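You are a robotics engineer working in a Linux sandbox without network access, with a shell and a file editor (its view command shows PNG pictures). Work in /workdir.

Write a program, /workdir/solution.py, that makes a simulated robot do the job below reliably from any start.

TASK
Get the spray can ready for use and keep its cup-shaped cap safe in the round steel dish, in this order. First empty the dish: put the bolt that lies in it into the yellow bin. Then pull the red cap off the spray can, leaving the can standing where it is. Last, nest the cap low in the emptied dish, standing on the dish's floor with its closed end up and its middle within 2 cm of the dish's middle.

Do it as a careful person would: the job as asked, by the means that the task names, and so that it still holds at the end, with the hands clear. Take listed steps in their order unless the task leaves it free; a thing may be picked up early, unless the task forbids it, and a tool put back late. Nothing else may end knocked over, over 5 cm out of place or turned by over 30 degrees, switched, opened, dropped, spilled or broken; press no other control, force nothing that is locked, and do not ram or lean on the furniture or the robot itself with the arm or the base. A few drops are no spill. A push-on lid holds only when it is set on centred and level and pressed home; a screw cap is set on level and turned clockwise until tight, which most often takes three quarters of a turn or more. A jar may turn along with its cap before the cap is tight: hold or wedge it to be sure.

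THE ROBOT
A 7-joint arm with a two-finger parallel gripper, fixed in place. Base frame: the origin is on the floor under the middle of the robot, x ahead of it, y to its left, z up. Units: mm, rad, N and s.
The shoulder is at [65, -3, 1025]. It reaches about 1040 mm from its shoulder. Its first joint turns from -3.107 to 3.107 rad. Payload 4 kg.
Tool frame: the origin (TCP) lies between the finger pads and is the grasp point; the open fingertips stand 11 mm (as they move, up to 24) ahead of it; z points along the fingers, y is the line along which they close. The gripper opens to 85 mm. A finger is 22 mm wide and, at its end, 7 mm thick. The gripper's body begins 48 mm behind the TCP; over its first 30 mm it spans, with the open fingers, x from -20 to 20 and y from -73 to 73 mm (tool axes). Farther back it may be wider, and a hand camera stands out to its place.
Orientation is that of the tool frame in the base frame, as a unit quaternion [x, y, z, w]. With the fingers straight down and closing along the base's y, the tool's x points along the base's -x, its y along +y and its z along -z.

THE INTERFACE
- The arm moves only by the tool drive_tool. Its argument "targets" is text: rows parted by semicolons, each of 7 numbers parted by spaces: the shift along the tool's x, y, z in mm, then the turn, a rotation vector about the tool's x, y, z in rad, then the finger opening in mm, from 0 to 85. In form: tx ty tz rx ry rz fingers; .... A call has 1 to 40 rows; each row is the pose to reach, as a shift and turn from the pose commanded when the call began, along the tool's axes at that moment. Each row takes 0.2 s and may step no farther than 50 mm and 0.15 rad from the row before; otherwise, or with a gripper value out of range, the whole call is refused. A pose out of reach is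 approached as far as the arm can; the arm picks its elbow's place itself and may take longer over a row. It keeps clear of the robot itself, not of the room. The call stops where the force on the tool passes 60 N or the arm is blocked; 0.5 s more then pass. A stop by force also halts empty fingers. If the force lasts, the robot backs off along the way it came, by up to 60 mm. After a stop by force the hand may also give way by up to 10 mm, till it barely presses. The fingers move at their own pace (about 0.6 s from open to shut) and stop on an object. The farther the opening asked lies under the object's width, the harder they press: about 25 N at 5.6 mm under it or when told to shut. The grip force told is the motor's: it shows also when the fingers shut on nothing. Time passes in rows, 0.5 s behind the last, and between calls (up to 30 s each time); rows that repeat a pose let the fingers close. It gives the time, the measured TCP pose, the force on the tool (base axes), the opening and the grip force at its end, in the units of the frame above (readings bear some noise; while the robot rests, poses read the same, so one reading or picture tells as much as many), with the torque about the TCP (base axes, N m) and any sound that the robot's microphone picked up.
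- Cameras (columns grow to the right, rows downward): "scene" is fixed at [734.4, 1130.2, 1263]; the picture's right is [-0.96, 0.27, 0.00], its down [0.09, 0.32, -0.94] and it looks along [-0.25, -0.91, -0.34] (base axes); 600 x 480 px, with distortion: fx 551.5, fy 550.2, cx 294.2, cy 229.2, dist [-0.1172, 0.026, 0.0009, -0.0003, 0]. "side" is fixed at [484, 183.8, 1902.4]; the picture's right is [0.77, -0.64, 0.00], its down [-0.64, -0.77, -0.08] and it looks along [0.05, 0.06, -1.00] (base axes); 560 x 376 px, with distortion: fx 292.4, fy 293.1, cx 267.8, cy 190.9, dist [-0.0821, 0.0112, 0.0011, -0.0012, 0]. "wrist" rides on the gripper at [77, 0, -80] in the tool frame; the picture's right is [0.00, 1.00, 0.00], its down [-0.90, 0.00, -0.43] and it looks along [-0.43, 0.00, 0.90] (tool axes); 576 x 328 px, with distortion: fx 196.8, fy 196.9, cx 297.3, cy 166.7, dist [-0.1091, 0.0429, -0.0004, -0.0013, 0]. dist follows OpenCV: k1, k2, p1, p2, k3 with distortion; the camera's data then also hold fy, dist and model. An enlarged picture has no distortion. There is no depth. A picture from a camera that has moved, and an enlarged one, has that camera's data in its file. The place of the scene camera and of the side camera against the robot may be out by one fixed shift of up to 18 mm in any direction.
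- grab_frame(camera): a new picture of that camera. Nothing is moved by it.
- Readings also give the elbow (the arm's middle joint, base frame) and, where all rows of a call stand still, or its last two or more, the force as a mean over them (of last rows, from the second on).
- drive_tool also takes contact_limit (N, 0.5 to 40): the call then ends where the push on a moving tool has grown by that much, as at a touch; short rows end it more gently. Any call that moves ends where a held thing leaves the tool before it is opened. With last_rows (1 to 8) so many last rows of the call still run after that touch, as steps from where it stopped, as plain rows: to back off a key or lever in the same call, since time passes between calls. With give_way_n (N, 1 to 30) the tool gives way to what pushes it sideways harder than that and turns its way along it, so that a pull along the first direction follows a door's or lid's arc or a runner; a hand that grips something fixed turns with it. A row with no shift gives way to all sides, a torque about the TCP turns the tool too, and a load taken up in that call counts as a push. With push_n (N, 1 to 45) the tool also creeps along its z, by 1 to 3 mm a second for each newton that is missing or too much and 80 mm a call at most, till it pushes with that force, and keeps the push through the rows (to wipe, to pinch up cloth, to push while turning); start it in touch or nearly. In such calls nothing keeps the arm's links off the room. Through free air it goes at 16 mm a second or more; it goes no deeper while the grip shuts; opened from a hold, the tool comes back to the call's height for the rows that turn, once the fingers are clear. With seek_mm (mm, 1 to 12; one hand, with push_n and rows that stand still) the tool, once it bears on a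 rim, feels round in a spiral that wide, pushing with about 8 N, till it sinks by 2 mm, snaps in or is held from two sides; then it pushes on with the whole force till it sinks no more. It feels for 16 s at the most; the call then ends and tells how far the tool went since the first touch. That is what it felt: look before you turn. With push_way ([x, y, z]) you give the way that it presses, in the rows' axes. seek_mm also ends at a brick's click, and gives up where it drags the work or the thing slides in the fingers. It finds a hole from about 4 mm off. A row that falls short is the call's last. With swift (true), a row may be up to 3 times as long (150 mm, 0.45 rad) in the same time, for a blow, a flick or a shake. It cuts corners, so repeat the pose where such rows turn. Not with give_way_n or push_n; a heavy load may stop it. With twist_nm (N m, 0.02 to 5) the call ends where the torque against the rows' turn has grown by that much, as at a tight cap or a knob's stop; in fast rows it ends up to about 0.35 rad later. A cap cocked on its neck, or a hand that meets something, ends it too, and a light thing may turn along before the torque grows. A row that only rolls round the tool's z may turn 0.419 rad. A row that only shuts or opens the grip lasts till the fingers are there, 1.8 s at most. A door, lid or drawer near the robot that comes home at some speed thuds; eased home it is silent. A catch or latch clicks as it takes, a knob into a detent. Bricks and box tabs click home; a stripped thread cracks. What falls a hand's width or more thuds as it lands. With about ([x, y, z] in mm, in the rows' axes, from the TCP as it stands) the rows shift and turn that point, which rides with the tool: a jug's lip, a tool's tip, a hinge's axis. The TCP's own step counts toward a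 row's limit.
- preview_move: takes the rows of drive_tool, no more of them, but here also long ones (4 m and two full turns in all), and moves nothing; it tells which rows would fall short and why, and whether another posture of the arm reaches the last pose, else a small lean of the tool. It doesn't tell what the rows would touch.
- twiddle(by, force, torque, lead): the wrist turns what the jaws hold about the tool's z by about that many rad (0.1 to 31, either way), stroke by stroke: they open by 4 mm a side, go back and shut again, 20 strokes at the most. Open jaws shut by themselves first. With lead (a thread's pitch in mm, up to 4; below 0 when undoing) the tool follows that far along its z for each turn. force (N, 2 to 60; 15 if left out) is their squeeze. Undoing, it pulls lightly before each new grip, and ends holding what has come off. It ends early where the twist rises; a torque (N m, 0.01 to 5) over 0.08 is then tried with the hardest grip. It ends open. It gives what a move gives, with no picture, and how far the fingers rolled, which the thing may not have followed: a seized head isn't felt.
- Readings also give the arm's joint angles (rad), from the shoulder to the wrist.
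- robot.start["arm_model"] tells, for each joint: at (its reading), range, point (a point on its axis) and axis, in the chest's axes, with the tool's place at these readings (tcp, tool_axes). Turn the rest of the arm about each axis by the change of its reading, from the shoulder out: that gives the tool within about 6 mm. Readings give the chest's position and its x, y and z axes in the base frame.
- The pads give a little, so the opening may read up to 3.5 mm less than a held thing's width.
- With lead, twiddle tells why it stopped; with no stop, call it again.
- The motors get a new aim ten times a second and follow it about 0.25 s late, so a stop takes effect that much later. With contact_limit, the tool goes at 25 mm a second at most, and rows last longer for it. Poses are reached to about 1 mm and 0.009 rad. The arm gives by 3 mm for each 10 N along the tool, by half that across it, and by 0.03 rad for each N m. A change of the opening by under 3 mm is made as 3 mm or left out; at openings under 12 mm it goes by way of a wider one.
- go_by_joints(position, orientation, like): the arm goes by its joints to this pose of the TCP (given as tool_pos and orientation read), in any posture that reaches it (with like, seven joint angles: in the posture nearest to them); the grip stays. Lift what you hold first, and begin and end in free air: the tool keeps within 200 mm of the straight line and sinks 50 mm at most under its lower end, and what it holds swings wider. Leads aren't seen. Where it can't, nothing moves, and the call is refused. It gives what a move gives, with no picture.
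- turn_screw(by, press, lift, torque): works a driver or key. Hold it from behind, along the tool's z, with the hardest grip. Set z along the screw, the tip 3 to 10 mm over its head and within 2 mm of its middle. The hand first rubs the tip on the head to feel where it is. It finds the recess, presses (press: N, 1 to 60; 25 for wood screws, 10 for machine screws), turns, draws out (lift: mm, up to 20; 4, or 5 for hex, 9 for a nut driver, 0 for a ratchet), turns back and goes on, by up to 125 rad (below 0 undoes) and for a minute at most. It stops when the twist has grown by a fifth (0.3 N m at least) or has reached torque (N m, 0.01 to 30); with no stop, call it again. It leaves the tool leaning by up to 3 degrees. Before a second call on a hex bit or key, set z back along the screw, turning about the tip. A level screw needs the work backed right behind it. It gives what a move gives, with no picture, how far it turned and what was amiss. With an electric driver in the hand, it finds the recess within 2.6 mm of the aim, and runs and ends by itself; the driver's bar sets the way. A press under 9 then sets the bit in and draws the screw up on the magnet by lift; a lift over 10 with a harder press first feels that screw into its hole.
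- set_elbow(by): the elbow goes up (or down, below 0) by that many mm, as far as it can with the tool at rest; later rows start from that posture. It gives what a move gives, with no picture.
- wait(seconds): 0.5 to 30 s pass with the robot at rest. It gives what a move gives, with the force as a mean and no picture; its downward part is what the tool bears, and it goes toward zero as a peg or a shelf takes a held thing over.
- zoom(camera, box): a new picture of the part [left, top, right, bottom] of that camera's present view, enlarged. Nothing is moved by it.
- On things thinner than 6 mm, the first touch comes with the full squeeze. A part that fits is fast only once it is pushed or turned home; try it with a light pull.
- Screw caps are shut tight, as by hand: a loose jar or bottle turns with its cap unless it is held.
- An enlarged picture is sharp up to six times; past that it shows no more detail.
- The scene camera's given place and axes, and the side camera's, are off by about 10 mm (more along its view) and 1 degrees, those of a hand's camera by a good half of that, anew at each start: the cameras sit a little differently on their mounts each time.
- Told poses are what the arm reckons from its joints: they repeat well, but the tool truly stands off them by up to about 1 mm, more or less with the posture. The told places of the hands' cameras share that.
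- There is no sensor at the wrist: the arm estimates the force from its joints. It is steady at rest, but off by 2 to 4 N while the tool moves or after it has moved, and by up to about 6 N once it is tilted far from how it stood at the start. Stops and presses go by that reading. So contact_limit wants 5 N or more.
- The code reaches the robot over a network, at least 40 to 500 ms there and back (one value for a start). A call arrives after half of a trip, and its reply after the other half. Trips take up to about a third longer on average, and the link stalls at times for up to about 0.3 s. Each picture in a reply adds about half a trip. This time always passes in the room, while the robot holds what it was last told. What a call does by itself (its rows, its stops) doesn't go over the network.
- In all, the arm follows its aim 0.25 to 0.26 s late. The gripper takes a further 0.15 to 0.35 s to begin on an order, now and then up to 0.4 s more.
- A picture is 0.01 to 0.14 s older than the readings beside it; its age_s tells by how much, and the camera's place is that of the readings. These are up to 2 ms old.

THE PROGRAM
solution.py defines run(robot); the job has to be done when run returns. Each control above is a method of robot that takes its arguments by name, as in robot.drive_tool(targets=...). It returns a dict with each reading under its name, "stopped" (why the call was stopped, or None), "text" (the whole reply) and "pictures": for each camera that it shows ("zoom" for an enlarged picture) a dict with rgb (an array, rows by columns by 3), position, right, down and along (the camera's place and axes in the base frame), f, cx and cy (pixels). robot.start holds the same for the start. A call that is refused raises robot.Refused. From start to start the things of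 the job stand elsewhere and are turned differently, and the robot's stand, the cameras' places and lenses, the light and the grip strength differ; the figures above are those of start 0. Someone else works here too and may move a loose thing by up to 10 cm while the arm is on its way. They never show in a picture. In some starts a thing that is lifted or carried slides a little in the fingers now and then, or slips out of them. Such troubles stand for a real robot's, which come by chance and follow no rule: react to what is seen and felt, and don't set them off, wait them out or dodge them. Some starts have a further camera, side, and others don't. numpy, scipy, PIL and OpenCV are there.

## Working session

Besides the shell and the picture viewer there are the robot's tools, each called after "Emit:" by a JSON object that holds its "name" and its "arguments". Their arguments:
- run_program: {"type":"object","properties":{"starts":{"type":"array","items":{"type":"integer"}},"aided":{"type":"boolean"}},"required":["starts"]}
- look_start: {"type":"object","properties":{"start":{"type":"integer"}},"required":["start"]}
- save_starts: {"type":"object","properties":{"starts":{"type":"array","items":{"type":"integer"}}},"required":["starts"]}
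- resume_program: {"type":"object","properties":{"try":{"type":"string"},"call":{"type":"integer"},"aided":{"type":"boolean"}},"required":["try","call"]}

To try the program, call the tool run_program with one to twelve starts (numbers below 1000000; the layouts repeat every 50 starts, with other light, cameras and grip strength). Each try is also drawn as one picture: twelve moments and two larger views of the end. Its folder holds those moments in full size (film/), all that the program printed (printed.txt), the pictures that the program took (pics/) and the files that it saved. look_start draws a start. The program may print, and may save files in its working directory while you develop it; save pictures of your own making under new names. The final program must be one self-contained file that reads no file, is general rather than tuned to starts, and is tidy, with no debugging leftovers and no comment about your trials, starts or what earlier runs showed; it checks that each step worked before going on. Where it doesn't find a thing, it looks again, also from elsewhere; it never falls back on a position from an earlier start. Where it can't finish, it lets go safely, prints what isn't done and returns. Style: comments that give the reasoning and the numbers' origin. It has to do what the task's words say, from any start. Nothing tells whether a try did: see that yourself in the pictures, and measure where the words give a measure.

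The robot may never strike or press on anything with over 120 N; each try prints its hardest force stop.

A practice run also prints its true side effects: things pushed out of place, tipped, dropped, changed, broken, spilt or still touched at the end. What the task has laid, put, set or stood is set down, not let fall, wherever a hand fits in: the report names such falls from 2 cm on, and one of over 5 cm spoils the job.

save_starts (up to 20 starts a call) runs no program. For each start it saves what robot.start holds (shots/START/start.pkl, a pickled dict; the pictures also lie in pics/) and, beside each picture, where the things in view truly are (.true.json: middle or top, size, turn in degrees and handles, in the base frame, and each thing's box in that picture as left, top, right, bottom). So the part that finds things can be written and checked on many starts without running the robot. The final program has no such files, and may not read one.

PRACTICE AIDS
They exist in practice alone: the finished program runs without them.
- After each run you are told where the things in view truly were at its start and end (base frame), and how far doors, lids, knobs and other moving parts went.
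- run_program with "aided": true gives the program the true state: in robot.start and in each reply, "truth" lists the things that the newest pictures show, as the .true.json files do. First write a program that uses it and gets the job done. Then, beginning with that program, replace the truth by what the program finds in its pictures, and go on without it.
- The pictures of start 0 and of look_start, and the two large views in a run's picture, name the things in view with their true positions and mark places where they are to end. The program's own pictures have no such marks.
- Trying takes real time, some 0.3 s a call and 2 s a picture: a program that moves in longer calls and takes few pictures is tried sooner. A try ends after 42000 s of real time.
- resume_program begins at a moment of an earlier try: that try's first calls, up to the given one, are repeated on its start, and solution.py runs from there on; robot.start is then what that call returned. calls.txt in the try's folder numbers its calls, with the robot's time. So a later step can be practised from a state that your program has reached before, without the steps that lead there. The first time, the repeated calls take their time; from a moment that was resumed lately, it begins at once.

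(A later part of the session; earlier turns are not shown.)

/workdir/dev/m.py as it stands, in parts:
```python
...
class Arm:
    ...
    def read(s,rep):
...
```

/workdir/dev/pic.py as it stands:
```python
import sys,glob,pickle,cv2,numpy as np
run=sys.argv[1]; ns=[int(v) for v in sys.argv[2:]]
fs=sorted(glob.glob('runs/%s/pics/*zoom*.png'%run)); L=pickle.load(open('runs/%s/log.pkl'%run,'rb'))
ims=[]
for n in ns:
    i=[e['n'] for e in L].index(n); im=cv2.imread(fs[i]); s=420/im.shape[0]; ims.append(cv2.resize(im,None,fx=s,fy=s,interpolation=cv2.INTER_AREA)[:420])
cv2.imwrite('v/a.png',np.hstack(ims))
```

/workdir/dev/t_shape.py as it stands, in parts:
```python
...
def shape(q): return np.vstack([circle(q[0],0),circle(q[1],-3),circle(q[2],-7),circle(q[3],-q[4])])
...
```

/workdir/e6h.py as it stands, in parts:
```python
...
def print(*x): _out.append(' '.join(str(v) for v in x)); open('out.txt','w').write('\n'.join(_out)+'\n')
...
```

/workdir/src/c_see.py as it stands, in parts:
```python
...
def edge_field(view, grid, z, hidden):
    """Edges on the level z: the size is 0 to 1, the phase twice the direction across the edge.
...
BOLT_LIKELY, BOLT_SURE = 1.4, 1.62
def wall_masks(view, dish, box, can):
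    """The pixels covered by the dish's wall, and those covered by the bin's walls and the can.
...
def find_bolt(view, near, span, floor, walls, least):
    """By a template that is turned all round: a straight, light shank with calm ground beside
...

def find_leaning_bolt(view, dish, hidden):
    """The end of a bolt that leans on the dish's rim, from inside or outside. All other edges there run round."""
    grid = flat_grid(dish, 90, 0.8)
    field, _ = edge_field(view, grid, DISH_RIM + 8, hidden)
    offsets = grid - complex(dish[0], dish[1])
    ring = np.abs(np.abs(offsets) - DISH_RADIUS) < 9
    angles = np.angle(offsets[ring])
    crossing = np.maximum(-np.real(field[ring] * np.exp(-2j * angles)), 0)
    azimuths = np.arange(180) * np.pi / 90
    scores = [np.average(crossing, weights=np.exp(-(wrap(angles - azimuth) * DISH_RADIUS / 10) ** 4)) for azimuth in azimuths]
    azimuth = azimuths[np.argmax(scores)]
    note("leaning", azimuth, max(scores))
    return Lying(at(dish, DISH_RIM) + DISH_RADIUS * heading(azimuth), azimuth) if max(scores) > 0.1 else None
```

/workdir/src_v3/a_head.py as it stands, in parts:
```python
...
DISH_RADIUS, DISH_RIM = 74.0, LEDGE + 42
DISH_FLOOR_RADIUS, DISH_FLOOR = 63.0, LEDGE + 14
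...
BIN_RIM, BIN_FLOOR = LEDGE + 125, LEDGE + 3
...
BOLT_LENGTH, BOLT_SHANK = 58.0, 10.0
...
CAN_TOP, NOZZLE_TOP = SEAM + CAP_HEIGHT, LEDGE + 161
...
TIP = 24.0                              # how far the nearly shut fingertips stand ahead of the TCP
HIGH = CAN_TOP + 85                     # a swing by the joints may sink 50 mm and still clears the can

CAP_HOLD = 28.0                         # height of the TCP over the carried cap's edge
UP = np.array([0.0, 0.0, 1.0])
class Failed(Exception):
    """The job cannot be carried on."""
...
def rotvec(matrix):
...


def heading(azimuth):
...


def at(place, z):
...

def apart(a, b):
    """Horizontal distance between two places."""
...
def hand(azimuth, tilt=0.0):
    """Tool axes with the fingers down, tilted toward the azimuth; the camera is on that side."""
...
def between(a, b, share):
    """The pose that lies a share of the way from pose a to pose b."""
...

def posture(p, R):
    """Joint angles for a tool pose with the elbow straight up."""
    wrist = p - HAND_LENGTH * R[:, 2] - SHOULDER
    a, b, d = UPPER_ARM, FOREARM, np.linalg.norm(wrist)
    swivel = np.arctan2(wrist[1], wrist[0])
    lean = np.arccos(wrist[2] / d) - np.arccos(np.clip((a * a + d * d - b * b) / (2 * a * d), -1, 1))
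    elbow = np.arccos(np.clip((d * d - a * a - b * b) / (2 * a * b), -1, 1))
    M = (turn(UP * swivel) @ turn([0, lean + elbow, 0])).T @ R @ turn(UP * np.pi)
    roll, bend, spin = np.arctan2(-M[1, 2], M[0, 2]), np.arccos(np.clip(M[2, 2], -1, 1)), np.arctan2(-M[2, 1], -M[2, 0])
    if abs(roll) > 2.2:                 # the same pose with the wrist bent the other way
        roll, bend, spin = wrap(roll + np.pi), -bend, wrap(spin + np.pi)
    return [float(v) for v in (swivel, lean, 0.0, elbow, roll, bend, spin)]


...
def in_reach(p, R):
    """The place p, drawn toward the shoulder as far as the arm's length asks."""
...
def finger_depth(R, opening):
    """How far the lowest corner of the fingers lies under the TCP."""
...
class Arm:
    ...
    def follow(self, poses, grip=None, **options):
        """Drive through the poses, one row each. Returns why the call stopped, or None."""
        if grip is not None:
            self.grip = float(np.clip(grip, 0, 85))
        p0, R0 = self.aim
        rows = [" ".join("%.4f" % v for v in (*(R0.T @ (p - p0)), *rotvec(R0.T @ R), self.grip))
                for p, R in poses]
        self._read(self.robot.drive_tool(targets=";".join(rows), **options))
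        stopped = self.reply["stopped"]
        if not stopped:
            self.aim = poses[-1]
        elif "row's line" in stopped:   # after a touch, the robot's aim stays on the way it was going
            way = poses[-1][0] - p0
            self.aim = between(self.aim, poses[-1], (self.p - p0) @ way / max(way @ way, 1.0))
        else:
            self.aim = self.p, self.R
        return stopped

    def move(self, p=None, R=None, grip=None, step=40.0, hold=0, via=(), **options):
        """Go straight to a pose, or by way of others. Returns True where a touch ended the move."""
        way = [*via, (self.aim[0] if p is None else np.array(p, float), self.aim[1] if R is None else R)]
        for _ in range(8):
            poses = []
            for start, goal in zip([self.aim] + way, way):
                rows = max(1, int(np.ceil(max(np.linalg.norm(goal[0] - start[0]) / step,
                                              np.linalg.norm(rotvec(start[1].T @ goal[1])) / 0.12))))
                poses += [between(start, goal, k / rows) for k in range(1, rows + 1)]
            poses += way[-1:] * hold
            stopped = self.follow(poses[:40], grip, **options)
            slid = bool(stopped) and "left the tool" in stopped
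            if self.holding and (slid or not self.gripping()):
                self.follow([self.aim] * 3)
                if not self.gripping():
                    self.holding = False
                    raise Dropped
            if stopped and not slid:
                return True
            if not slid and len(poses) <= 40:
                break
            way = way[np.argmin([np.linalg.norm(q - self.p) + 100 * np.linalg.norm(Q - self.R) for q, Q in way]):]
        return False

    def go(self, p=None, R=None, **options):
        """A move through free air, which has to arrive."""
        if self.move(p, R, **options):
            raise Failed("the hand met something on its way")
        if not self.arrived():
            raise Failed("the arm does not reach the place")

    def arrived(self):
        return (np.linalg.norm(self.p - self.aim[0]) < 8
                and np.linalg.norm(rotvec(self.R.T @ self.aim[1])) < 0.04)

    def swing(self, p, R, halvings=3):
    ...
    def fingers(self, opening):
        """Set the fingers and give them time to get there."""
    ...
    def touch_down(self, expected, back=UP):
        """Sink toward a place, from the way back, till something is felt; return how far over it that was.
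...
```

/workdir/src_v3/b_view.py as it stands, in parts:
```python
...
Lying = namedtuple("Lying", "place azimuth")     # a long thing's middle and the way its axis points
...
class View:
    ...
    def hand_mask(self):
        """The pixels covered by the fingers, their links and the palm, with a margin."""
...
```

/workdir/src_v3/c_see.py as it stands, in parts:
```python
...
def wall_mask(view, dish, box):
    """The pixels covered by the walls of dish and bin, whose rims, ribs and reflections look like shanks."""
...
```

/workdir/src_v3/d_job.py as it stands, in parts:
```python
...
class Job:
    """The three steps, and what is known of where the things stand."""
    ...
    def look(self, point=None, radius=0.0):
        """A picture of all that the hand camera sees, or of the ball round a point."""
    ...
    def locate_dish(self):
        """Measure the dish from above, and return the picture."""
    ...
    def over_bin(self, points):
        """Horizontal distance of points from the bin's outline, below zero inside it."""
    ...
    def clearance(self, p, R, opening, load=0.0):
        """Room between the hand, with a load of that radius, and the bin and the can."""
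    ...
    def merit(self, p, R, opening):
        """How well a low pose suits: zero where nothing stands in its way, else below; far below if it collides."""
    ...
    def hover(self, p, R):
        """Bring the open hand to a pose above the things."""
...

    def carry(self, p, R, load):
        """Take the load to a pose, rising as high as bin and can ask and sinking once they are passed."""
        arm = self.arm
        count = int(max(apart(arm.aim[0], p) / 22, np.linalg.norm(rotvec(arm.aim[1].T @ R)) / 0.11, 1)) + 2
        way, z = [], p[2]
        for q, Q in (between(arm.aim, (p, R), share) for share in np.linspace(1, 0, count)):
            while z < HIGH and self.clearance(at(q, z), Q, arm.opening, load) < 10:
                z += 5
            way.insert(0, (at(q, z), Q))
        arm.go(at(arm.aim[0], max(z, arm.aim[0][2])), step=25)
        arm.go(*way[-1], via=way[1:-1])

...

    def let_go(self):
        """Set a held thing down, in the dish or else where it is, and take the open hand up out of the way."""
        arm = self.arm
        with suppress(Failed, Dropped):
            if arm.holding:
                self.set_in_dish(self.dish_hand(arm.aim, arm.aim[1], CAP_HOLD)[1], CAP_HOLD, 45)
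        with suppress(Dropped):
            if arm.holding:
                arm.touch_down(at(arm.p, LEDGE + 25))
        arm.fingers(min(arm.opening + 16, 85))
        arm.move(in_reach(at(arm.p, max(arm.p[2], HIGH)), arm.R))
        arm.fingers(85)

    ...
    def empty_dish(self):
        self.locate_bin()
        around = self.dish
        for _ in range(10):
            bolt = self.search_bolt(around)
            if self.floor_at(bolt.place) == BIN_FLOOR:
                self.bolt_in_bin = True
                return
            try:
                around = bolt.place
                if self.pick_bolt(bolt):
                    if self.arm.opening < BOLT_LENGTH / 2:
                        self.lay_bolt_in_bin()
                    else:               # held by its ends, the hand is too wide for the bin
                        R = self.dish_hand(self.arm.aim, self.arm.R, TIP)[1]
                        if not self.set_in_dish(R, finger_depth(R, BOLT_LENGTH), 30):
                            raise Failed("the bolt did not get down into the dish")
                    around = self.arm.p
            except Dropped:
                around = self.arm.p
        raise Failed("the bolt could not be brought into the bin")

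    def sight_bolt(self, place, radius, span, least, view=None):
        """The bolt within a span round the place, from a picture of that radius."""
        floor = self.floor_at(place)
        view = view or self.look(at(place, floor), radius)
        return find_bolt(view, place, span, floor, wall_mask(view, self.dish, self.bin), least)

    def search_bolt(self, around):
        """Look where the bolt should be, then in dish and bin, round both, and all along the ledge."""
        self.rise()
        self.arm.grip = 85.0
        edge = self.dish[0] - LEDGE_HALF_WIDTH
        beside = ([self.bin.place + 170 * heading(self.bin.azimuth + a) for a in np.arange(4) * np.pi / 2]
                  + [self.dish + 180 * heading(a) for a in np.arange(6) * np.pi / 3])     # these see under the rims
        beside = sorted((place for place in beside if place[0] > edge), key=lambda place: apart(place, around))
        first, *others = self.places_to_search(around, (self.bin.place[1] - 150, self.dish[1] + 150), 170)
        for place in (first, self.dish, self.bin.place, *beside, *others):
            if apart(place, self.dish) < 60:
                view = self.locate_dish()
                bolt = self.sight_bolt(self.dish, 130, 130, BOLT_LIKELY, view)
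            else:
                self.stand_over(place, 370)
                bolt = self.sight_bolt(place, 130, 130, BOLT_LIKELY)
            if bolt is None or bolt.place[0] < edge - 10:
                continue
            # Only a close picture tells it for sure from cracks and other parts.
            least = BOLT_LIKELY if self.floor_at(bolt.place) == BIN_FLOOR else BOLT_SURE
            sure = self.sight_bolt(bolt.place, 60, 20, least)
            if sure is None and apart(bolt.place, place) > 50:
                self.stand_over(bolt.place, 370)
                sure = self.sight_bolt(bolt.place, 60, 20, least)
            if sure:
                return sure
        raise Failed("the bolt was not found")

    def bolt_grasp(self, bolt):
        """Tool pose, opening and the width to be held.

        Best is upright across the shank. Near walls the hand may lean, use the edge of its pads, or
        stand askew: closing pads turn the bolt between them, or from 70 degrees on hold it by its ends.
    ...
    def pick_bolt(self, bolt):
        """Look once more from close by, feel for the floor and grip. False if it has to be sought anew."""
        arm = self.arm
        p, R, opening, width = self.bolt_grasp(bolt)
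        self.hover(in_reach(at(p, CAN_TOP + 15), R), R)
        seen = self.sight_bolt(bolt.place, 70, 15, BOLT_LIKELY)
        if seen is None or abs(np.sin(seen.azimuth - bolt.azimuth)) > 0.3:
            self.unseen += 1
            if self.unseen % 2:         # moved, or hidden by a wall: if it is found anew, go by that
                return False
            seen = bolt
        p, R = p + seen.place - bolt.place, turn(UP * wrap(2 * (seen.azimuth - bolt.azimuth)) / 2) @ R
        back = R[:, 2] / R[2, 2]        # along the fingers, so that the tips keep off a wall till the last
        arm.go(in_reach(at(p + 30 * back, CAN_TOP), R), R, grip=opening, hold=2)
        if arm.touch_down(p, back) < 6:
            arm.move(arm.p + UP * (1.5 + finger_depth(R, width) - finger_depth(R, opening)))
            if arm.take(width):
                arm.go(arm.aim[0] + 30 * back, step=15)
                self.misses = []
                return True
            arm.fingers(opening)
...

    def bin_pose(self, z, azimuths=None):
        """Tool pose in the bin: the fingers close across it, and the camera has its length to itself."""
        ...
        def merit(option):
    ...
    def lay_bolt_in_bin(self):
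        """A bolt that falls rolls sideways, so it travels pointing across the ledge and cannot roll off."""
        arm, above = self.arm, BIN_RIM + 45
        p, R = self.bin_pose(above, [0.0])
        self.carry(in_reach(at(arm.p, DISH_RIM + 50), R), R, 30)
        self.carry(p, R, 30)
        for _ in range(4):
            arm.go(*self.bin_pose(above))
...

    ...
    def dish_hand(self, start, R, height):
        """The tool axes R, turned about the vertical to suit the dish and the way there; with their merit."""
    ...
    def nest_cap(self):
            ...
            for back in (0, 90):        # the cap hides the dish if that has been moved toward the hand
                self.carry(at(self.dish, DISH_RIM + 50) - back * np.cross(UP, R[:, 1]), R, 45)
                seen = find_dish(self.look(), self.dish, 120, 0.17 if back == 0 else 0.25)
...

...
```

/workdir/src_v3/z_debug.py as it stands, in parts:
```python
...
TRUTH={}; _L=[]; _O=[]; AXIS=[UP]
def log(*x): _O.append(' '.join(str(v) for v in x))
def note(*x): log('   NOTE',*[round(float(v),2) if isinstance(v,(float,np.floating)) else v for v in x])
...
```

```bash
cd /workdir && python - <<'E'
import re
def sub(f,a,b):
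    s=open(f).read(); assert s.count(a)==1,(f,a,s.count(a)); open(f,'w').write(s.replace(a,b))
A,C,D='src/a_head.py','src/c_see.py','src/d_job.py'
sub(C,'''    note("leaning", azimuth, max(scores))
    return Lying(at(dish, DISH_RIM) + DISH_RADIUS * heading(azimuth), azimuth) if max(scores) > 0.1 else None
''','''    note("leaning", azimuth, max(scores))
    if max(scores) < 0.075:             # the bare rim scores 0.06 at most, a bolt 0.09 at least
        return None
    return Lying(at(dish, DISH_RIM) + DISH_RADIUS * heading(azimuth), azimuth)
''')
sub(C,'''    field, _ = edge_field(view, grid, DISH_RIM + 8, hidden)
''','''    field, _ = edge_field(view, grid, DISH_RIM + 8, view.hand_mask() | walls)
''')
sub(C,'def find_leaning_bolt(view, dish, hidden):','def find_leaning_bolt(view, dish, walls):')
sub(A,'''        if not stopped:
            self.aim = poses[-1]
        elif "row's line" in stopped:   # after a touch, the robot's aim stays on the way it was going
            way = poses[-1][0] - p0
            self.aim = between(self.aim, poses[-1], (self.p - p0) @ way / max(way @ way, 1.0))
        else:
            self.aim = self.p, self.R
        return stopped
''','''        if stopped and "row's line" in stopped:         # after a touch, the robot's aim stays on the way it was going
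            way = poses[-1][0] - p0
            self.aim = between(self.aim, poses[-1], (self.p - p0) @ way / max(way @ way, 1.0))
        elif stopped or "out of reach" in self.reply["text"]:
            self.aim = self.p, self.R
        else:
            self.aim = poses[-1]
        return stopped
''')
sub(A,'''    def go(self, p=None, R=None, **options):
        """A move through free air, which has to arrive."""
        if self.move(p, R, **options):
            raise Failed("the hand met something on its way")
        if not self.arrived():
            raise Failed("the arm does not reach the place")

    def arrived(self):
        return (np.linalg.norm(self.p - self.aim[0]) < 8
                and np.linalg.norm(rotvec(self.R.T @ self.aim[1])) < 0.04)
''','''    def go(self, p, R=None, **options):
        """A move through free air, which has to arrive."""
        R = self.aim[1] if R is None else R
        if self.move(p, R, **options):
            raise Failed("the hand met something on its way")
        if strides((self.p, self.R), (p, R), 24) > 1 / 3:
            raise Failed("the arm does not reach the place")
''')
sub(A,'''                rows = max(1, int(np.ceil(max(np.linalg.norm(goal[0] - start[0]) / step,
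                                              np.linalg.norm(rotvec(start[1].T @ goal[1])) / 0.12))))
''','''                rows = max(1, int(np.ceil(strides(start, goal, step))))
''')
sub(A,'step=40.0, hold=0','step=STEP, hold=0')
sub(A,'''way = way[np.argmin([np.linalg.norm(q - self.p) + 100 * np.linalg.norm(Q - self.R) for q, Q in way]):]''',
'''way = way[np.argmin([strides((self.p, self.R), pose) for pose in way]):]''')
sub(A,'''def posture(p, R):''','''def strides(a, b, step=STEP):
    """How many rows it takes from pose a to pose b."""
    return max(np.linalg.norm(b[0] - a[0]) / step, np.linalg.norm(rotvec(a[1].T @ b[1])) / TURN_STEP)


def posture(p, R):''')
sub(A,'''HIGH = CAN_TOP + 85 ''','''STEP, TURN_STEP = 45.0, 0.14            # a little under what one row may do
HIGH = CAN_TOP + 85 ''')
s=open(D).read()
a=s.index('    def carry('); b=s.index('    def let_go')
s=s[:a]+'''    def carry(self, p, R, load, lowest):
        """Take the load to a pose in one brisk sweep. As it may slip, it goes no higher than bin and can ask."""
        arm = self.arm
        count = int(5 * strides(arm.aim, (p, R))) + 2
        level = [between(arm.aim, (p, R), share) for share in np.linspace(0, 1, count)]
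        heights = np.array([next((z for z in np.arange(lowest, HIGH, 5) if self.clearance(at(q, z), Q, arm.opening, load) > 15), HIGH)
                            for q, Q in level])
        heights[-1] = max(heights[-1], p[2])
        climbs = np.abs(np.arange(count) - np.arange(count)[:, None]) * max(apart(arm.aim[0], p) / count, 5)
        path = [(at(q, z), Q) for (q, Q), z in zip(level, np.max(heights - climbs, axis=1))]
        way = [path[0]]
        for pose, following in zip(path, path[1:]):
            if strides(way[-1], following) > 1:
                way.append(pose)
        arm.go(*path[-1], via=way)

    def set_in_dish(self, R, height, load):
        """Set the held thing down in the dish's middle, with the TCP that high over its floor."""
        arm, over_rim = self.arm, DISH_RIM + height + 22
        self.carry(at(self.dish, over_rim), R, load, over_rim)
        over = arm.touch_down(at(self.dish, DISH_FLOOR + height))
        if over > 18:                   # the rim stands 28 over the floor
            arm.go(at(arm.p, over_rim + 5))
            return False
        arm.move(arm.p + UP)
        arm.fingers(min(arm.opening + 16, 85))
        arm.go(arm.aim[0] + 60 * UP)
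        return True

'''+s[b:]
open(D,'w').write(s)
sub(D,'''                self.carry(at(self.dish, DISH_RIM + 50) - back * np.cross(UP, R[:, 1]), R, 45)''',
'''                self.carry(at(self.dish, over_rim) - back * np.cross(UP, R[:, 1]), R, 45, over_rim)''')
sub(D,'''        arm = self.arm
        for _ in range(3):
            R = self.dish_hand(arm.aim''','''        arm, over_rim = self.arm, DISH_RIM + CAP_HOLD + 22
        for _ in range(3):
            R = self.dish_hand(arm.aim''')
sub(D,'''                    if self.arm.opening < BOLT_LENGTH / 2:
                        self.lay_bolt_in_bin()
                    else:               # held by its ends, the hand is too wide for the bin
                        R = self.dish_hand(self.arm.aim, self.arm.R, TIP)[1]
                        if not self.set_in_dish(R, finger_depth(R, BOLT_LENGTH), 30):
''','''                    if self.arm.opening < BOLT_LENGTH / 2 and bolt.place[2] < DISH_RIM:
                        self.lay_bolt_in_bin()
                    else:               # held by one end or by both, it is laid flat in the dish for a better grip
                        R = self.dish_hand(self.arm.aim, self.arm.R, TIP)[1]
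                        if not self.set_in_dish(R, finger_depth(R, self.arm.opening) + max(bolt.place[2] - DISH_FLOOR, 0), 30):
''')
sub(D,'''        return find_bolt(view, place, span, floor, wall_mask(view, self.dish, self.bin), least)''',
'''        dish_wall, other_walls = wall_masks(view, self.dish, self.bin, self.can)
        return find_bolt(view, place, span, floor, dish_wall | other_walls, least)''')
sub(D,'''round both, and all along the ledge."""''','''round both, all along the ledge, and on the dish's rim."""''')
sub(D,'''            if sure:
                return sure
        raise Failed("the bolt was not found")
''','''            if sure:
                return sure
        view = self.locate_dish()
        bolt = find_leaning_bolt(view, self.dish, wall_masks(view, self.dish, self.bin, self.can)[1])
        if bolt is None:
            raise Failed("the bolt was not found")
        return bolt
''')
sub(D,'''        p, R, opening, width = self.bolt_grasp(bolt)
        self.hover(in_reach(at(p, CAN_TOP + 15), R), R)
        seen = self.sight_bolt(bolt.place, 70, 15, BOLT_LIKELY)
''','''        p, R, opening, width = self.bolt_grasp(bolt)
        if self.merit(p, R, opening) < -8:      # about 10 mm of collision
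            raise Failed("the bolt lies where the hand cannot take it")
        self.hover(in_reach(at(p, CAN_TOP + 15), R), R)
        seen = self.sight_bolt(bolt.place, 70, 15, BOLT_LIKELY) if bolt.place[2] < DISH_RIM else bolt
''')
sub(D,'''        """A bolt that falls rolls sideways, so it travels pointing across the ledge and cannot roll off."""
        arm, above = self.arm, BIN_RIM + 45
        p, R = self.bin_pose(above, [0.0])
        self.carry(in_reach(at(arm.p, DISH_RIM + 50), R), R, 30)
        self.carry(p, R, 30)
''','''        """A bolt that falls rolls sideways, so it travels pointing across the ledge, not along its edge."""
        arm, above, over_rim = self.arm, BIN_RIM + 45, DISH_RIM + TIP + 12
        p, R = self.bin_pose(above, [0.0])
        if TURN_FIRST:
            low = arm.aim[0][2] if apart(arm.p, self.dish) < 35 else over_rim
            self.carry(in_reach(at(arm.p, low), R), R, 30, low)
        self.carry(p, R, 30, over_rim)
''')
E
grep -n "arrived\|arm.go()" src/*.py
```

```text
(no output)
```

```bash
cd /workdir && python - <<'E'
D='src/d_job.py'
s=open(D).read()
s=s.replace('''        heights[-1] = max(heights[-1], p[2])
''','''        heights[[0, -1]] = np.maximum(heights[[0, -1]], (arm.aim[0][2], p[2]))
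''')
open(D,'w').write(s)
E
cat > dev/x_shuttle.py <<'E'
TURN_FIRST=True
_lay=Job.lay_bolt_in_bin; _K=[0]
def _lay2(s):
    arm=s.arm; _K[0]+=1
    if _K[0]>NS: return _lay(s)
    az=(0,1.4)[(_K[0]+int(s.dish[1]/50))%2]; R=hand(az); low=DISH_RIM+TIP+12
    line=[s.dish+(s.bin.place-s.dish)*k for k in np.linspace(0,1,60)]
    far=[q for q in line if s.over_bin(q)>0][-1]
    s.carry(at(s.dish,low),R,30,low)
    try:
        for k in range(14):
            way='fwd'; s.carry(at(far,low),R,30,low); way='back'; s.carry(at(s.dish,low),R,30,low)
    except Dropped:
        arm.follow([arm.aim]*8); s.look(); b=TRUTH['bolt']; c=np.array(b['centre'])
        log('   DROP az',az,way,'hand',(arm.p-at(s.dish,0)).round(),'bolt',(c-at(s.dish,0)).round(),'dishr',round(apart(c,s.dish)),'bin',round(float(s.over_bin(c)))); raise
    _K[0]=99; return _lay(s)
Job.lay_bolt_in_bin=_lay2
Job.keep_cap=lambda s:None
E
./mk see "NS=7\n$(cat dev/x_shuttle.py)"
```

```text
(no output)
```

Emit:
{"name": "run_program", "arguments": {"starts": [22,26,30,31,32,36,18,23], "aided": true}}

```text
start 22: the program ran to its end; ended at 550 s after 250 calls; force stops 0; side effects: none; picture: runs/062_start22/film.png
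truly, at the start (base frame, mm): bolt middle [585.0, 250.0, 803.0], turned -90.0 degrees; parts bin middle [551.0, -226.0, 842.0], turned 62.0 degrees; penetrating oil can middle [610.0, 418.0, 861.0], turned -14.0 degrees; lid middle [610.0, 418.0, 933.0], turned -14.0 degrees; parts dish top [585.0, 250.0, 794.0], turned -90.0 degrees
truly, at the end (base frame, mm): bolt middle [533.0, -217.0, 793.0], turned 152.0 degrees; parts bin middle [551.0, -226.0, 843.0], turned 62.0 degrees; penetrating oil can middle [610.0, 418.0, 861.0], turned -14.0 degrees; lid middle [610.0, 418.0, 933.0], turned -14.0 degrees; parts dish top [585.0, 250.0, 794.0], turned -90.0 degrees; rear axle nut middle [520.0, -440.0, 784.0], turned -90.0 degrees; front axle nut middle [530.0, -475.0, 784.0], turned -90.0 degrees; reflector bag middle [782.0, -264.0, 811.0], turned -90.0 degrees; spoke key middle [650.0, -450.0, 784.0], turned -80.0 degrees
Trouble: the bolt could not be brought into the bin
Done: the bolt lies in the bin, the can stands open, and the cap is nested in the dish.

start 26: the program ran to its end; ended at 451 s after 238 calls; force stops 0; side effects: none; picture: runs/062_start26/film.png
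truly, at the start (base frame, mm): bolt middle [585.0, 250.0, 803.0], turned -90.0 degrees; parts bin middle [609.0, -110.0, 842.0], turned 165.0 degrees; penetrating oil can middle [579.0, 586.0, 861.0], turned -57.0 degrees; lid middle [579.0, 586.0, 933.0], turned -57.0 degrees; parts dish top [585.0, 250.0, 794.0], turned -90.0 degrees
truly, at the end (base frame, mm): bolt middle [602.0, -128.0, 791.0], turned -111.0 degrees; parts bin middle [609.0, -111.0, 843.0], turned 165.0 degrees; penetrating oil can middle [579.0, 586.0, 861.0], turned -57.0 degrees; lid middle [579.0, 586.0, 933.0], turned -57.0 degrees; parts dish top [587.0, 246.0, 794.0], turned -91.0 degrees; reflector bag middle [782.0, -264.0, 811.0], turned -90.0 degrees; rear axle nut middle [520.0, -440.0, 784.0], turned -90.0 degrees; steel parts dish middle [587.0, 246.0, 801.0], turned -91.0 degrees
Trouble: the bolt could not be brought into the bin
Done: the bolt lies in the bin, the can stands open, and the cap is nested in the dish.

start 30: the program ran to its end; ended at 452 s after 250 calls; force stops 0; side effects: none; picture: runs/062_start30/film.png
truly, at the start (base frame, mm): bolt middle [585.0, 200.0, 803.0], turned -90.0 degrees; parts bin middle [623.0, -140.0, 842.0], turned -174.0 degrees; penetrating oil can middle [525.0, 395.0, 861.0], turned -141.0 degrees; lid middle [525.0, 395.0, 933.0], turned -141.0 degrees; parts dish top [585.0, 200.0, 794.0], turned -90.0 degrees
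truly, at the end (base frame, mm): bolt middle [675.0, -238.0, 791.0], turned -163.0 degrees; parts bin middle [630.0, -146.0, 843.0], turned -176.0 degrees; penetrating oil can middle [525.0, 395.0, 861.0], turned -141.0 degrees; lid middle [525.0, 395.0, 933.0], turned -141.0 degrees; parts dish top [585.0, 200.0, 794.0], turned -90.0 degrees; reflector bag middle [783.0, -314.0, 811.0], turned -90.0 degrees; steel parts dish middle [585.0, 200.0, 801.0], turned -90.0 degrees
Trouble: the bolt was not found
Done: the bolt lies in the bin, the can stands open, and the cap is nested in the dish.

start 31: the program ran to its end; ended at 747 s after 522 calls; force stops 0; side effects: none; picture: runs/062_start31/film.png
truly, at the start (base frame, mm): bolt middle [535.0, 200.0, 803.0], turned -90.0 degrees; parts bin middle [489.0, -282.0, 842.0], turned 169.0 degrees; penetrating oil can middle [443.0, 618.0, 861.0], turned -163.0 degrees; lid middle [443.0, 618.0, 933.0], turned -163.0 degrees; parts dish top [535.0, 200.0, 794.0], turned -90.0 degrees
truly, at the end (base frame, mm): bolt middle [529.0, 203.0, 822.0], turned -141.0 degrees; parts bin middle [489.0, -282.0, 843.0], turned 169.0 degrees; penetrating oil can middle [443.0, 618.0, 861.0], turned -163.0 degrees; lid middle [443.0, 618.0, 933.0], turned -163.0 degrees; parts dish top [536.0, 205.0, 794.0], turned -89.0 degrees; steel parts dish middle [536.0, 205.0, 801.0], turned -89.0 degrees
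Trouble: the bolt was not found
Trouble: the bolt was not found
Trouble: the bolt was not found
Not done: the bolt is not in the bin; the cap is not off the can; the cap is not nested in the dish

start 32: the program ran to its end; ended at 308 s after 140 calls; force stops 0; side effects: none; picture: runs/062_start32/film.png
truly, at the start (base frame, mm): bolt middle [585.0, 200.0, 803.0], turned -90.0 degrees; parts bin middle [576.0, -203.0, 842.0], turned -121.0 degrees; penetrating oil can middle [659.0, 440.0, 861.0], turned 174.0 degrees; lid middle [659.0, 440.0, 933.0], turned 174.0 degrees; parts dish top [585.0, 200.0, 794.0], turned -90.0 degrees; steel parts dish middle [585.0, 200.0, 801.0], turned -90.0 degrees
truly, at the end (base frame, mm): bolt middle [588.0, -146.0, 792.0], turned -25.0 degrees; parts bin middle [576.0, -203.0, 843.0], turned -121.0 degrees; penetrating oil can middle [659.0, 440.0, 861.0], turned 174.0 degrees; lid middle [659.0, 440.0, 933.0], turned 174.0 degrees; parts dish top [585.0, 200.0, 794.0], turned -90.0 degrees; steel parts dish middle [585.0, 200.0, 801.0], turned -90.0 degrees; reflector bag middle [782.0, -314.0, 811.0], turned -90.0 degrees
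Done: the bolt lies in the bin, the can stands open, and the cap is nested in the dish.

start 36: the program ran to its end; ended at 365 s after 264 calls; force stops 0; side effects: none; picture: runs/062_start36/film.png
truly, at the start (base frame, mm): bolt middle [535.0, 250.0, 803.0], turned -90.0 degrees; parts bin middle [496.0, -3.0, 842.0], turned 106.0 degrees; penetrating oil can middle [435.0, 679.0, 861.0], turned 50.0 degrees; lid middle [435.0, 679.0, 933.0], turned 50.0 degrees; parts dish top [535.0, 250.0, 794.0], turned -90.0 degrees
truly, at the end (base frame, mm): bolt middle [526.0, 186.0, 789.0], turned 157.0 degrees; parts bin middle [496.0, -3.0, 842.0], turned 106.0 degrees; penetrating oil can middle [435.0, 679.0, 861.0], turned 50.0 degrees; lid middle [435.0, 679.0, 933.0], turned 50.0 degrees; parts dish top [535.0, 250.0, 794.0], turned -90.0 degrees; steel parts dish middle [535.0, 250.0, 801.0], turned -90.0 degrees
Trouble: the bolt was not found
Trouble: the bolt was not found
Trouble: the bolt was not found
Not done: the bolt is not in the bin; the cap is not off the can; the cap is not nested in the dish

start 18: the program ran to its end; ended at 450 s after 221 calls; force stops 0; side effects: none; picture: runs/062_start18/film.png
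truly, at the start (base frame, mm): bolt middle [535.0, 250.0, 803.0], turned -90.0 degrees; parts bin middle [532.0, -215.0, 842.0], turned 92.0 degrees; penetrating oil can middle [595.0, 624.0, 861.0], turned 171.0 degrees; lid middle [595.0, 624.0, 933.0], turned 171.0 degrees; parts dish top [535.0, 250.0, 794.0], turned -90.0 degrees
truly, at the end (base frame, mm): bolt middle [512.0, -219.0, 791.0], turned -1.0 degrees; parts bin middle [532.0, -216.0, 843.0], turned 92.0 degrees; penetrating oil can middle [595.0, 624.0, 861.0], turned 171.0 degrees; lid middle [595.0, 624.0, 933.0], turned 171.0 degrees; parts dish top [534.0, 256.0, 794.0], turned -89.0 degrees; rear axle nut middle [470.0, -440.0, 784.0], turned -90.0 degrees; reflector bag middle [732.0, -264.0, 811.0], turned -90.0 degrees; front axle nut middle [480.0, -475.0, 784.0], turned -90.0 degrees; spoke key middle [600.0, -450.0, 784.0], turned -80.0 degrees
Done: the bolt lies in the bin, the can stands open, and the cap is nested in the dish.

start 23: the program ran to its end; ended at 193 s after 79 calls; force stops 0; side effects: none; picture: runs/062_start23/film.png
truly, at the start (base frame, mm): bolt middle [485.0, 250.0, 803.0], turned -90.0 degrees; parts bin middle [480.0, -113.0, 842.0], turned -158.0 degrees; penetrating oil can middle [414.0, 502.0, 861.0], turned -77.0 degrees; lid middle [414.0, 502.0, 933.0], turned -77.0 degrees; parts dish top [485.0, 250.0, 794.0], turned -90.0 degrees; steel parts dish middle [485.0, 250.0, 801.0], turned -90.0 degrees
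truly, at the end (base frame, mm): bolt middle [469.0, -95.0, 793.0], turned -70.0 degrees; parts bin middle [480.0, -113.0, 843.0], turned -158.0 degrees; penetrating oil can middle [414.0, 502.0, 861.0], turned -77.0 degrees; lid middle [414.0, 502.0, 933.0], turned -77.0 degrees; parts dish top [485.0, 250.0, 794.0], turned -90.0 degrees; steel parts dish middle [485.0, 250.0, 801.0], turned -90.0 degrees; reflector bag middle [682.0, -264.0, 811.0], turned -90.0 degrees
Done: the bolt lies in the bin, the can stands open, and the cap is nested in the dish.
```

```bash
cd /workdir; for s in 22 26 30 31 32 36 18 23; do echo "== $s"; grep -E "DROP|leaning|Trace" runs/062_start$s/out.txt | sed -E 's/ +/ /g; s/\[ /[/g' | cut -c1-110 | head -12; done
```

```text
== 22
 DROP az 1.4 fwd hand [-15. -213. 858.] bolt [10. -179. 786.] dishr 179 bin 208
 DROP az 0 back hand [-2. -1. 858.] bolt [-16. 5. 800.] dishr 17 bin 369
 DROP az 1.4 fwd hand [-28. -372. 941.] bolt [88. -302. 785.] dishr 314 bin 133
 DROP az 1.4 fwd hand [-17. -201. 858.] bolt [24. -224. 789.] dishr 225 bin 174
== 26
 DROP az 0 fwd hand [12. -157. 892.] bolt [44. -178. 786.] dishr 183 bin 62
 DROP az 0 back hand [0. -1. 857.] bolt [-6. -28. 803.] dishr 29 bin 198
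 DROP az 0 back hand [-0. 1. 857.] bolt [14. 33. 800.] dishr 36 bin 258
 DROP az 1.4 back hand [15. -229. 947.] bolt [8. -157. 789.] dishr 157 bin 71
== 30
 DROP az 0 fwd hand [25. -219. 948.] bolt [-32. -214. 787.] dishr 216 bin 15
 NOTE leaning 6.0 0.05
== 31
 DROP az 0 fwd hand [-17. -178. 857.] bolt [-25. -72. 788.] dishr 76 bin 286
 DROP az 1.4 fwd hand [-33. -356. 947.] bolt [-27. -268. 786.] dishr 269 bin 93
 DROP az 0 back hand [-9. -94. 857.] bolt [-13. -74. 809.] dishr 75 bin 286
 NOTE leaning 4.54 0.13
 NOTE leaning 6.04 0.04
 NOTE leaning 3.07 0.04
 NOTE leaning 6.0 0.04
== 32
 DROP az 0 back hand [-3. -109. 858.] bolt [-52. -190. 789.] dishr 197 bin 91
 DROP az 1.4 fwd hand [-6. -257. 911.] bolt [10. -172. 789.] dishr 173 bin 133
 DROP az 0 back hand [-4. -153. 858.] bolt [58. -146. 789.] dishr 157 bin 181
 DROP az 1.4 fwd hand [-7. -315. 948.] bolt [4. -346. 792.] dishr 347 bin -19
== 36
 DROP az 1.4 fwd hand [-28. -166. 948.] bolt [-10. -62. 789.] dishr 63 bin 99
 NOTE leaning 6.04 0.04
 NOTE leaning 6.04 0.05
 NOTE leaning 6.04 0.05
== 18
 DROP az 1.4 fwd hand [-2. -202. 858.] bolt [8. -206. 785.] dishr 206 bin 184
 DROP az 0 fwd hand [-3. -299. 877.] bolt [-34. -255. 788.] dishr 257 bin 136
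 DROP az 1.4 fwd hand [-2. -304. 882.] bolt [-14. -266. 785.] dishr 266 bin 124
 DROP az 0 back hand [1. 1. 858.] bolt [-0. 28. 803.] dishr 28 bin 418
 DROP az 1.4 fwd hand [-4. -366. 937.] bolt [46. -364. 789.] dishr 367 bin 24
 DROP az 0 fwd hand [-3. -305. 882.] bolt [-44. -243. 787.] dishr 247 bin 148
== 23
```

```bash
cd /workdir && for s in 22 26; do echo "== $s"; grep -E -A1 "DROP|sight_bolt/pick_bolt|fingers/take" runs/062_start$s/out.txt | grep -E "DROP|NOTE|take" | sed -E 's/ F \[[^]]*\]//; s/ j \[[^]]*\]//; s/ +/ /g; s/\[ /[/g' | cut -c1-110 | head -34; done
```

```text
== 22
 NOTE bolt [585.1 249.4] 4.71 2.0
20 45s fingers/take [586.4 249.7 818.5] o 9.6 28.4 b [587, 250, 803]/2 
 NOTE bolt [597.1 248.6] 4.71 1.89
36 80s fingers/take [596.3 248.9 818.7] o 9.6 28.8 b [599, 249, 802]/58 
 DROP az 1.4 fwd hand [-15. -213. 858.] bolt [10. -179. 786.] dishr 179 bin 208
 NOTE bolt [592.8 65.8] 4.06 2.26
56 123s fingers/take [591.4 67. 804.5] o 9.6 28.3 b [592, 69, 786]/119 
 DROP az 0 back hand [-2. -1. 858.] bolt [-16. 5. 800.] dishr 17 bin 369
 NOTE bolt [566.4 251. ] 3.67 2.06
77 168s fingers/take [565.9 250.9 818.2] o 9.9 29.0 b [569, 251, 800]/120 
 NOTE bolt [564.9 244.4] 3.53 2.02
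93 199s fingers/take [563.8 243.1 818.4] o 9.6 28.6 b [567, 244, 799]/172 
 DROP az 1.4 fwd hand [-28. -372. 941.] bolt [88. -302. 785.] dishr 314 bin 133
 NOTE bolt [668.3 -56.2] 1.96 2.53
113 244s fingers/take [665.7 -54.9 804.4] o 9.6 29.2 b [667, -57, 785]/170 
 NOTE bolt [624.9 -51.5] 1.83 2.42
129 281s fingers/take [624.6 -51.6 804.7] o 9.6 28.7 b [624, -50, 788]/64 
 NOTE bolt [578.5 116.6] 2.09 2.4
146 319s fingers/take [577.2 117.4 804.6] o 9.6 28.5 b [577, 117, 788]/69 
 NOTE bolt [601. 222.4] 4.32 2.03
163 358s fingers/take [601.6 220.8 819.6] o 9.9 28.8 b [605, 223, 800]/119 
 NOTE bolt [577. 222.] 3.01 2.05
180 394s fingers/take [576.5 221.7 818.8] o 9.9 28.2 b [577, 224, 801]/60 
 DROP az 1.4 fwd hand [-17. -201. 858.] bolt [24. -224. 789.] dishr 225 bin 174
 NOTE bolt [606. 20.7] 3.27 2.33
234 520s fingers/take [605.7 20.8 805. ] o 9.6 29.2 b [607, 22, 789]/1 
== 26
 NOTE bolt [584.3 249.2] 4.71 1.92
20 37s fingers/take [583.3 251.1 819.1] o 9.6 41.1 b [583, 250, 803]/1 
 DROP az 0 fwd hand [12. -157. 892.] bolt [44. -178. 786.] dishr 183 bin 62
 NOTE bolt [628.6 73.1] 5.37 2.35
40 74s fingers/take [627.7 77. 807.6] o 9.6 40.8 b [629, 73, 786]/117 
 NOTE bolt [605.1 56. ] 5.37 2.41
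57 108s fingers/take [607.1 57.8 807.9] o 9.9 40.8 b [607, 61, 787]/118 
 NOTE bolt [638.3 50. ] 5.5 2.34
73 142s fingers/take [636.8 52.1 808.1] o 9.6 40.5 b [636, 51, 786]/114 
 DROP az 0 back hand [0. -1. 857.] bolt [-6. -28. 803.] dishr 29 bin 198
 NOTE bolt [573.9 221.4] 0.39 2.04
 NOTE bolt [587.4 249.3] 0.52 2.1
108 203s fingers/take [588.5 249.6 821.4] o 9.6 40.6 b [590, 250, 803]/4 
 DROP az 0 back hand [-0. 1. 857.] bolt [14. 33. 800.] dishr 36 bin 258
 NOTE bolt [597.9 282.4] 5.89 2.05
129 241s fingers/take [595.6 283.7 819.4] o 9.6 41.1 b [599, 281, 800]/116 
 DROP az 1.4 back hand [15. -229. 947.] bolt [8. -157. 789.] dishr 157 bin 71
 NOTE bolt [592. 87.7] 4.58 2.38
164 319s fingers/take [592.4 89.2 806.7] o 9.6 40.5 b [592, 90, 789]/5 
 NOTE bolt [571.6 100.2] 5.11 2.53
181 350s fingers/take [572. 97.6 805.6] o 9.6 40.8 b [569, 102, 786]/123 
 NOTE bolt [583.5 216.8] 4.45 2.03
198 381s fingers/take [582.8 215.9 819.5] o 9.9 41.3 b [581, 218, 801]/61 
 NOTE bolt [582.7 217. ] 4.45 2.09
222 422s fingers/take [581.7 219. 819.3] o 9.9 40.3 b [579, 219, 802]/63 
```

```bash
cd /workdir && for s in 36 30; do echo "== $s"; awk '/DROP/{f=1} f' runs/062_start$s/out.txt | grep -E "zoom|NOTE (bolt|lean)|take|touch" | sed -E 's/ F \[[^]]*\]//; s/ j \[[^]]*\]//; s/ +/ /g; s/\[ /[/g; s/sight_bolt\///' | tr '\n' ' ' | sed 's/NOTE bolt//g; s/zoom search_bolt//g' | cut -c1-1900; echo; done
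```

```text
== 36
36    [391.8 61.4] 1.7 0.96 39 zoom locate_dish/search_bolt   [585.9 241.3] 1.57 0.91 42    [377.8 46.7] 4.84 0.49 45    [331.1 107.7] 5.37 1.23 48    [332.5 151.4] 5.37 1.33 51    [676.7 53.4] 4.84 0.83 54    [674.8 40. ] 1.7 0.86 57    [671.8 -150.1] 1.7 0.77 60    [678.1 293.6] 4.84 0.62 63    [376.7 333.2] 3.14 1.13 66    [677.7 449.2] 4.84 0.83 69    [381.5 87.3] 3.14 1.0 72    [360.5 165.2] 5.5 1.25 75    [674.3 38.7] 1.7 0.85 78    [653.1 63.7] 3.14 0.74 81    [360.5 -146.5] 0.79 1.2 84    [382.3 305.7] 3.14 1.05 87    [721.5 -220.2] 0.65 1.42 88    [721.5 -220.2] 0.65 1.38 91    [717.5 -220.2] 0.0 1.31 94    [677.3 447.7] 4.84 0.78 97    [406.1 479.2] 1.83 0.63 100    [716.5 559.1] 3.27 0.89 103 zoom locate_dish/search_bolt  NOTE leaning 6.04 0.04 109 zoom survey 112 zoom locate_bin/empty_dish 115 zoom locate_dish/search_bolt   [585.1 241.3] 1.57 0.97 118 zoom locate_dish/search_bolt   [585.9 249.3] 4.71 0.91 121    [408.7 66.3] 1.96 0.49 124    [332.4 151.3] 5.37 1.31 127    [375.9 335.7] 3.14 1.15 130    [678. 292.9] 4.84 0.57 133    [677.6 448.5] 4.84 0.91 136    [330.7 107.9] 5.37 1.21 139    [675.1 42.3] 1.57 0.9 142    [676.7 43.4] 4.84 0.82 145    [672. -151.] 1.7 0.72 148    [361. 165.6] 5.5 1.29 151    [382.3 306.3] 3.14 1.02 154    [653.1 61.1] 3.14 0.73 157    [677.4 446.8] 4.84 0.75 160    [379.9 83.1] 3.14 1.02 163    [676.3 38.3] 1.57 0.8 166    [406.1 479. ] 1.83 0.61 169    [717.2 559.9] 3.27 0.91 172    [359.9 -148.4] 0.79 1.19 175    [720.9 -220.9] 0.65 1.42 176    [730. -216.8] 0.92 1.36 179    [717.7 -220.1] 0.0 1.3 182 zoom locate_dish/search_bolt  NOTE leaning 6.04 0.05 188 zoom survey 191 zoom locate_bin/empty_dish 194 zoom locate_dish/search_bolt   [585.9 249.3] 4.71 0.9 197 zoom locate_dish/search_bolt   [585.9 248.5] 4.71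 0.92 200    [407.9 66.1] 1.96 0.5 203    [332.5 150.6] 5.37 1.29 206    [376.6 334.1] 3.14 1.13 209    [678.4 295.

== 30
42    [551.1 -16.7] 6.15 2.06 43    [549.5 -16.5] 6.15 2.12 47 zoom pick_bolt   [552.5 -12.1] 6.15 2.28 49 104s touch_down/pick_bolt [543.9 5.7 825.6] o 78.0 0.0 b [551, -15, 787]/60  50 107s touch_down/pick_bolt [552.2 -12.9 797.5] o 78.0 0.4 b [551, -15, 787]/60 STOP stopped in row 10: the force on the tool changed by as much  52 110s fingers/take [552.7 -11.7 810.1] o 9.6 21.7 b [549, -8, 788]/46  58    [534.3 -5.9] 5.24 2.28 59    [533.6 -6.3] 5.24 2.24 63 zoom pick_bolt   [536.4 -4.7] 5.24 2.12 65 138s touch_down/pick_bolt [527.3 9.4 833.6] o 34.0 0.1 b [534, -5, 786]/120  66 141s touch_down/pick_bolt [534.8 -2.8 805.6] o 34.0 0.1 b [534, -5, 786]/120 STOP stopped in row 9: the force on the tool changed by as much a 68 144s fingers/take [534.5 -4.3 807.9] o 9.6 21.6 b [533, -5, 786]/118  75 zoom locate_dish/search_bolt   [586.3 169.3] 4.45 1.76 76    [584.3 168.1] 4.45 1.75 80 zoom pick_bolt   [586.1 168.5] 4.45 2.02 82 171s touch_down/pick_bolt [586.8 168.3 846.9] o 33.6 0.1 b [584, 168, 801]/60  83 174s touch_down/pick_bolt [587.7 168.2 816.9] o 34.0 0.1 b [584, 168, 801]/60 STOP stopped in row 9: the force on the tool changed by as much a 85 177s fingers/take [588.7 167.5 819.1] o 10.0 21.9 b [587, 167, 801]/58  122    [635.8 90.6] 0.65 2.16 123    [634.7 90.7] 0.65 2.24 127 zoom pick_bolt   [635.2 90.1] 0.65 2.2 129 280s touch_down/pick_bolt [634. 89.8 833.2] o 33.6 0.0 b [636, 92, 789]/0  130 282s touch_down/pick_bolt [634.6 89.7 803.3] o 33.6 0.0 b [636, 92, 789]/0 STOP stopped in row 9: the force on the tool changed by as much a 132 285s fingers/take [633.6 89.5 805.4] o 9.6 21.5 b [637, 91, 789]/5  139    [637.8 113.2] 0.26 2.25 140    [636.2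 112.7] 0.26 2.34 144 zoom pick_bolt   [636.8 113.7] 0.26 2.29 146 309s touch_down/pick_bolt [638.4 106.4 836.9] o 22.3 0.0 b [637, 117, 786]/119  147 312s touch_down/pick_bolt [637.5 112.3 806.3] o 22.3 0.0 b [637, 1
```

```bash
cd /workdir && python dev/pic.py 062_start36 36 48 51 54 && python - <<'E'
import cv2,numpy as np
im=cv2.imread('/workdir/v/a.png'); w=im.shape[1]//2; cv2.imwrite('/workdir/v/a.png',np.vstack([im[:,:w],im[:,w:2*w]]))
E
awk '$1>=146' runs/062_start30/out.txt | grep -E "zoom|take|touch|left|let_go" | sed -E 's/ F \[[^]]*\]//; s/ j \[[^]]*\]//; s/ +/ /g; s/\[ /[/g; s/sight_bolt\///; s/STOP.*//' | cut -c1-100 | head -14; grep -A40 -E "^15[0-9] .*left" runs/062_start30/out.txt | grep NOTE | head -8; python - <<'E'
import json,glob
for f in glob.glob('/workdir/shots/36/pics/*.true.json'):
    d=json.load(open(f))
    for x in d:
        if 'dish' in x['name']: print(x)
E
```

```text
146 309s touch_down/pick_bolt [638.4 106.4 836.9] o 22.3 0.0 b [637, 117, 786]/119 
147 312s touch_down/pick_bolt [637.5 112.3 806.3] o 22.3 0.0 b [637, 117, 786]/119 
149 314s fingers/take [637.4 113.7 807.5] o 9.6 22.2 b [637, 119, 787]/128 
154 zoom lay_bolt_in_bin/_lay2
156 328s swing/stand_over [560.8 -131.4 1070.3] o 0.0 18.1 b [667, -218, 794]/144 heard: thud, thud 
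161 zoom search_bolt
164 zoom locate_dish/search_bolt
167 zoom search_bolt
170 zoom search_bolt
173 zoom search_bolt
176 zoom search_bolt
179 zoom search_bolt
182 zoom search_bolt
185 zoom search_bolt
   NOTE bolt [ 587.5 -231.3] 1.57 0.94
   NOTE dish [583.5 197.5] 0.51
   NOTE bolt [633.9 199.1] 4.71 0.73
   NOTE bolt [ 683.1 -238.6] 3.27 1.32
   NOTE bolt [ 334.7 -149.4] 0.65 1.32
   NOTE bolt [724.1   1.7] 4.71 1.16
   NOTE bolt [427.9  90.3] 3.14 1.07
   NOTE bolt [725.5 -75.9] 4.84 1.01Traceback (most recent call last):
  File "<stdin>", line 5, in <module>
TypeError: string indices must be integers, not 'str'
```

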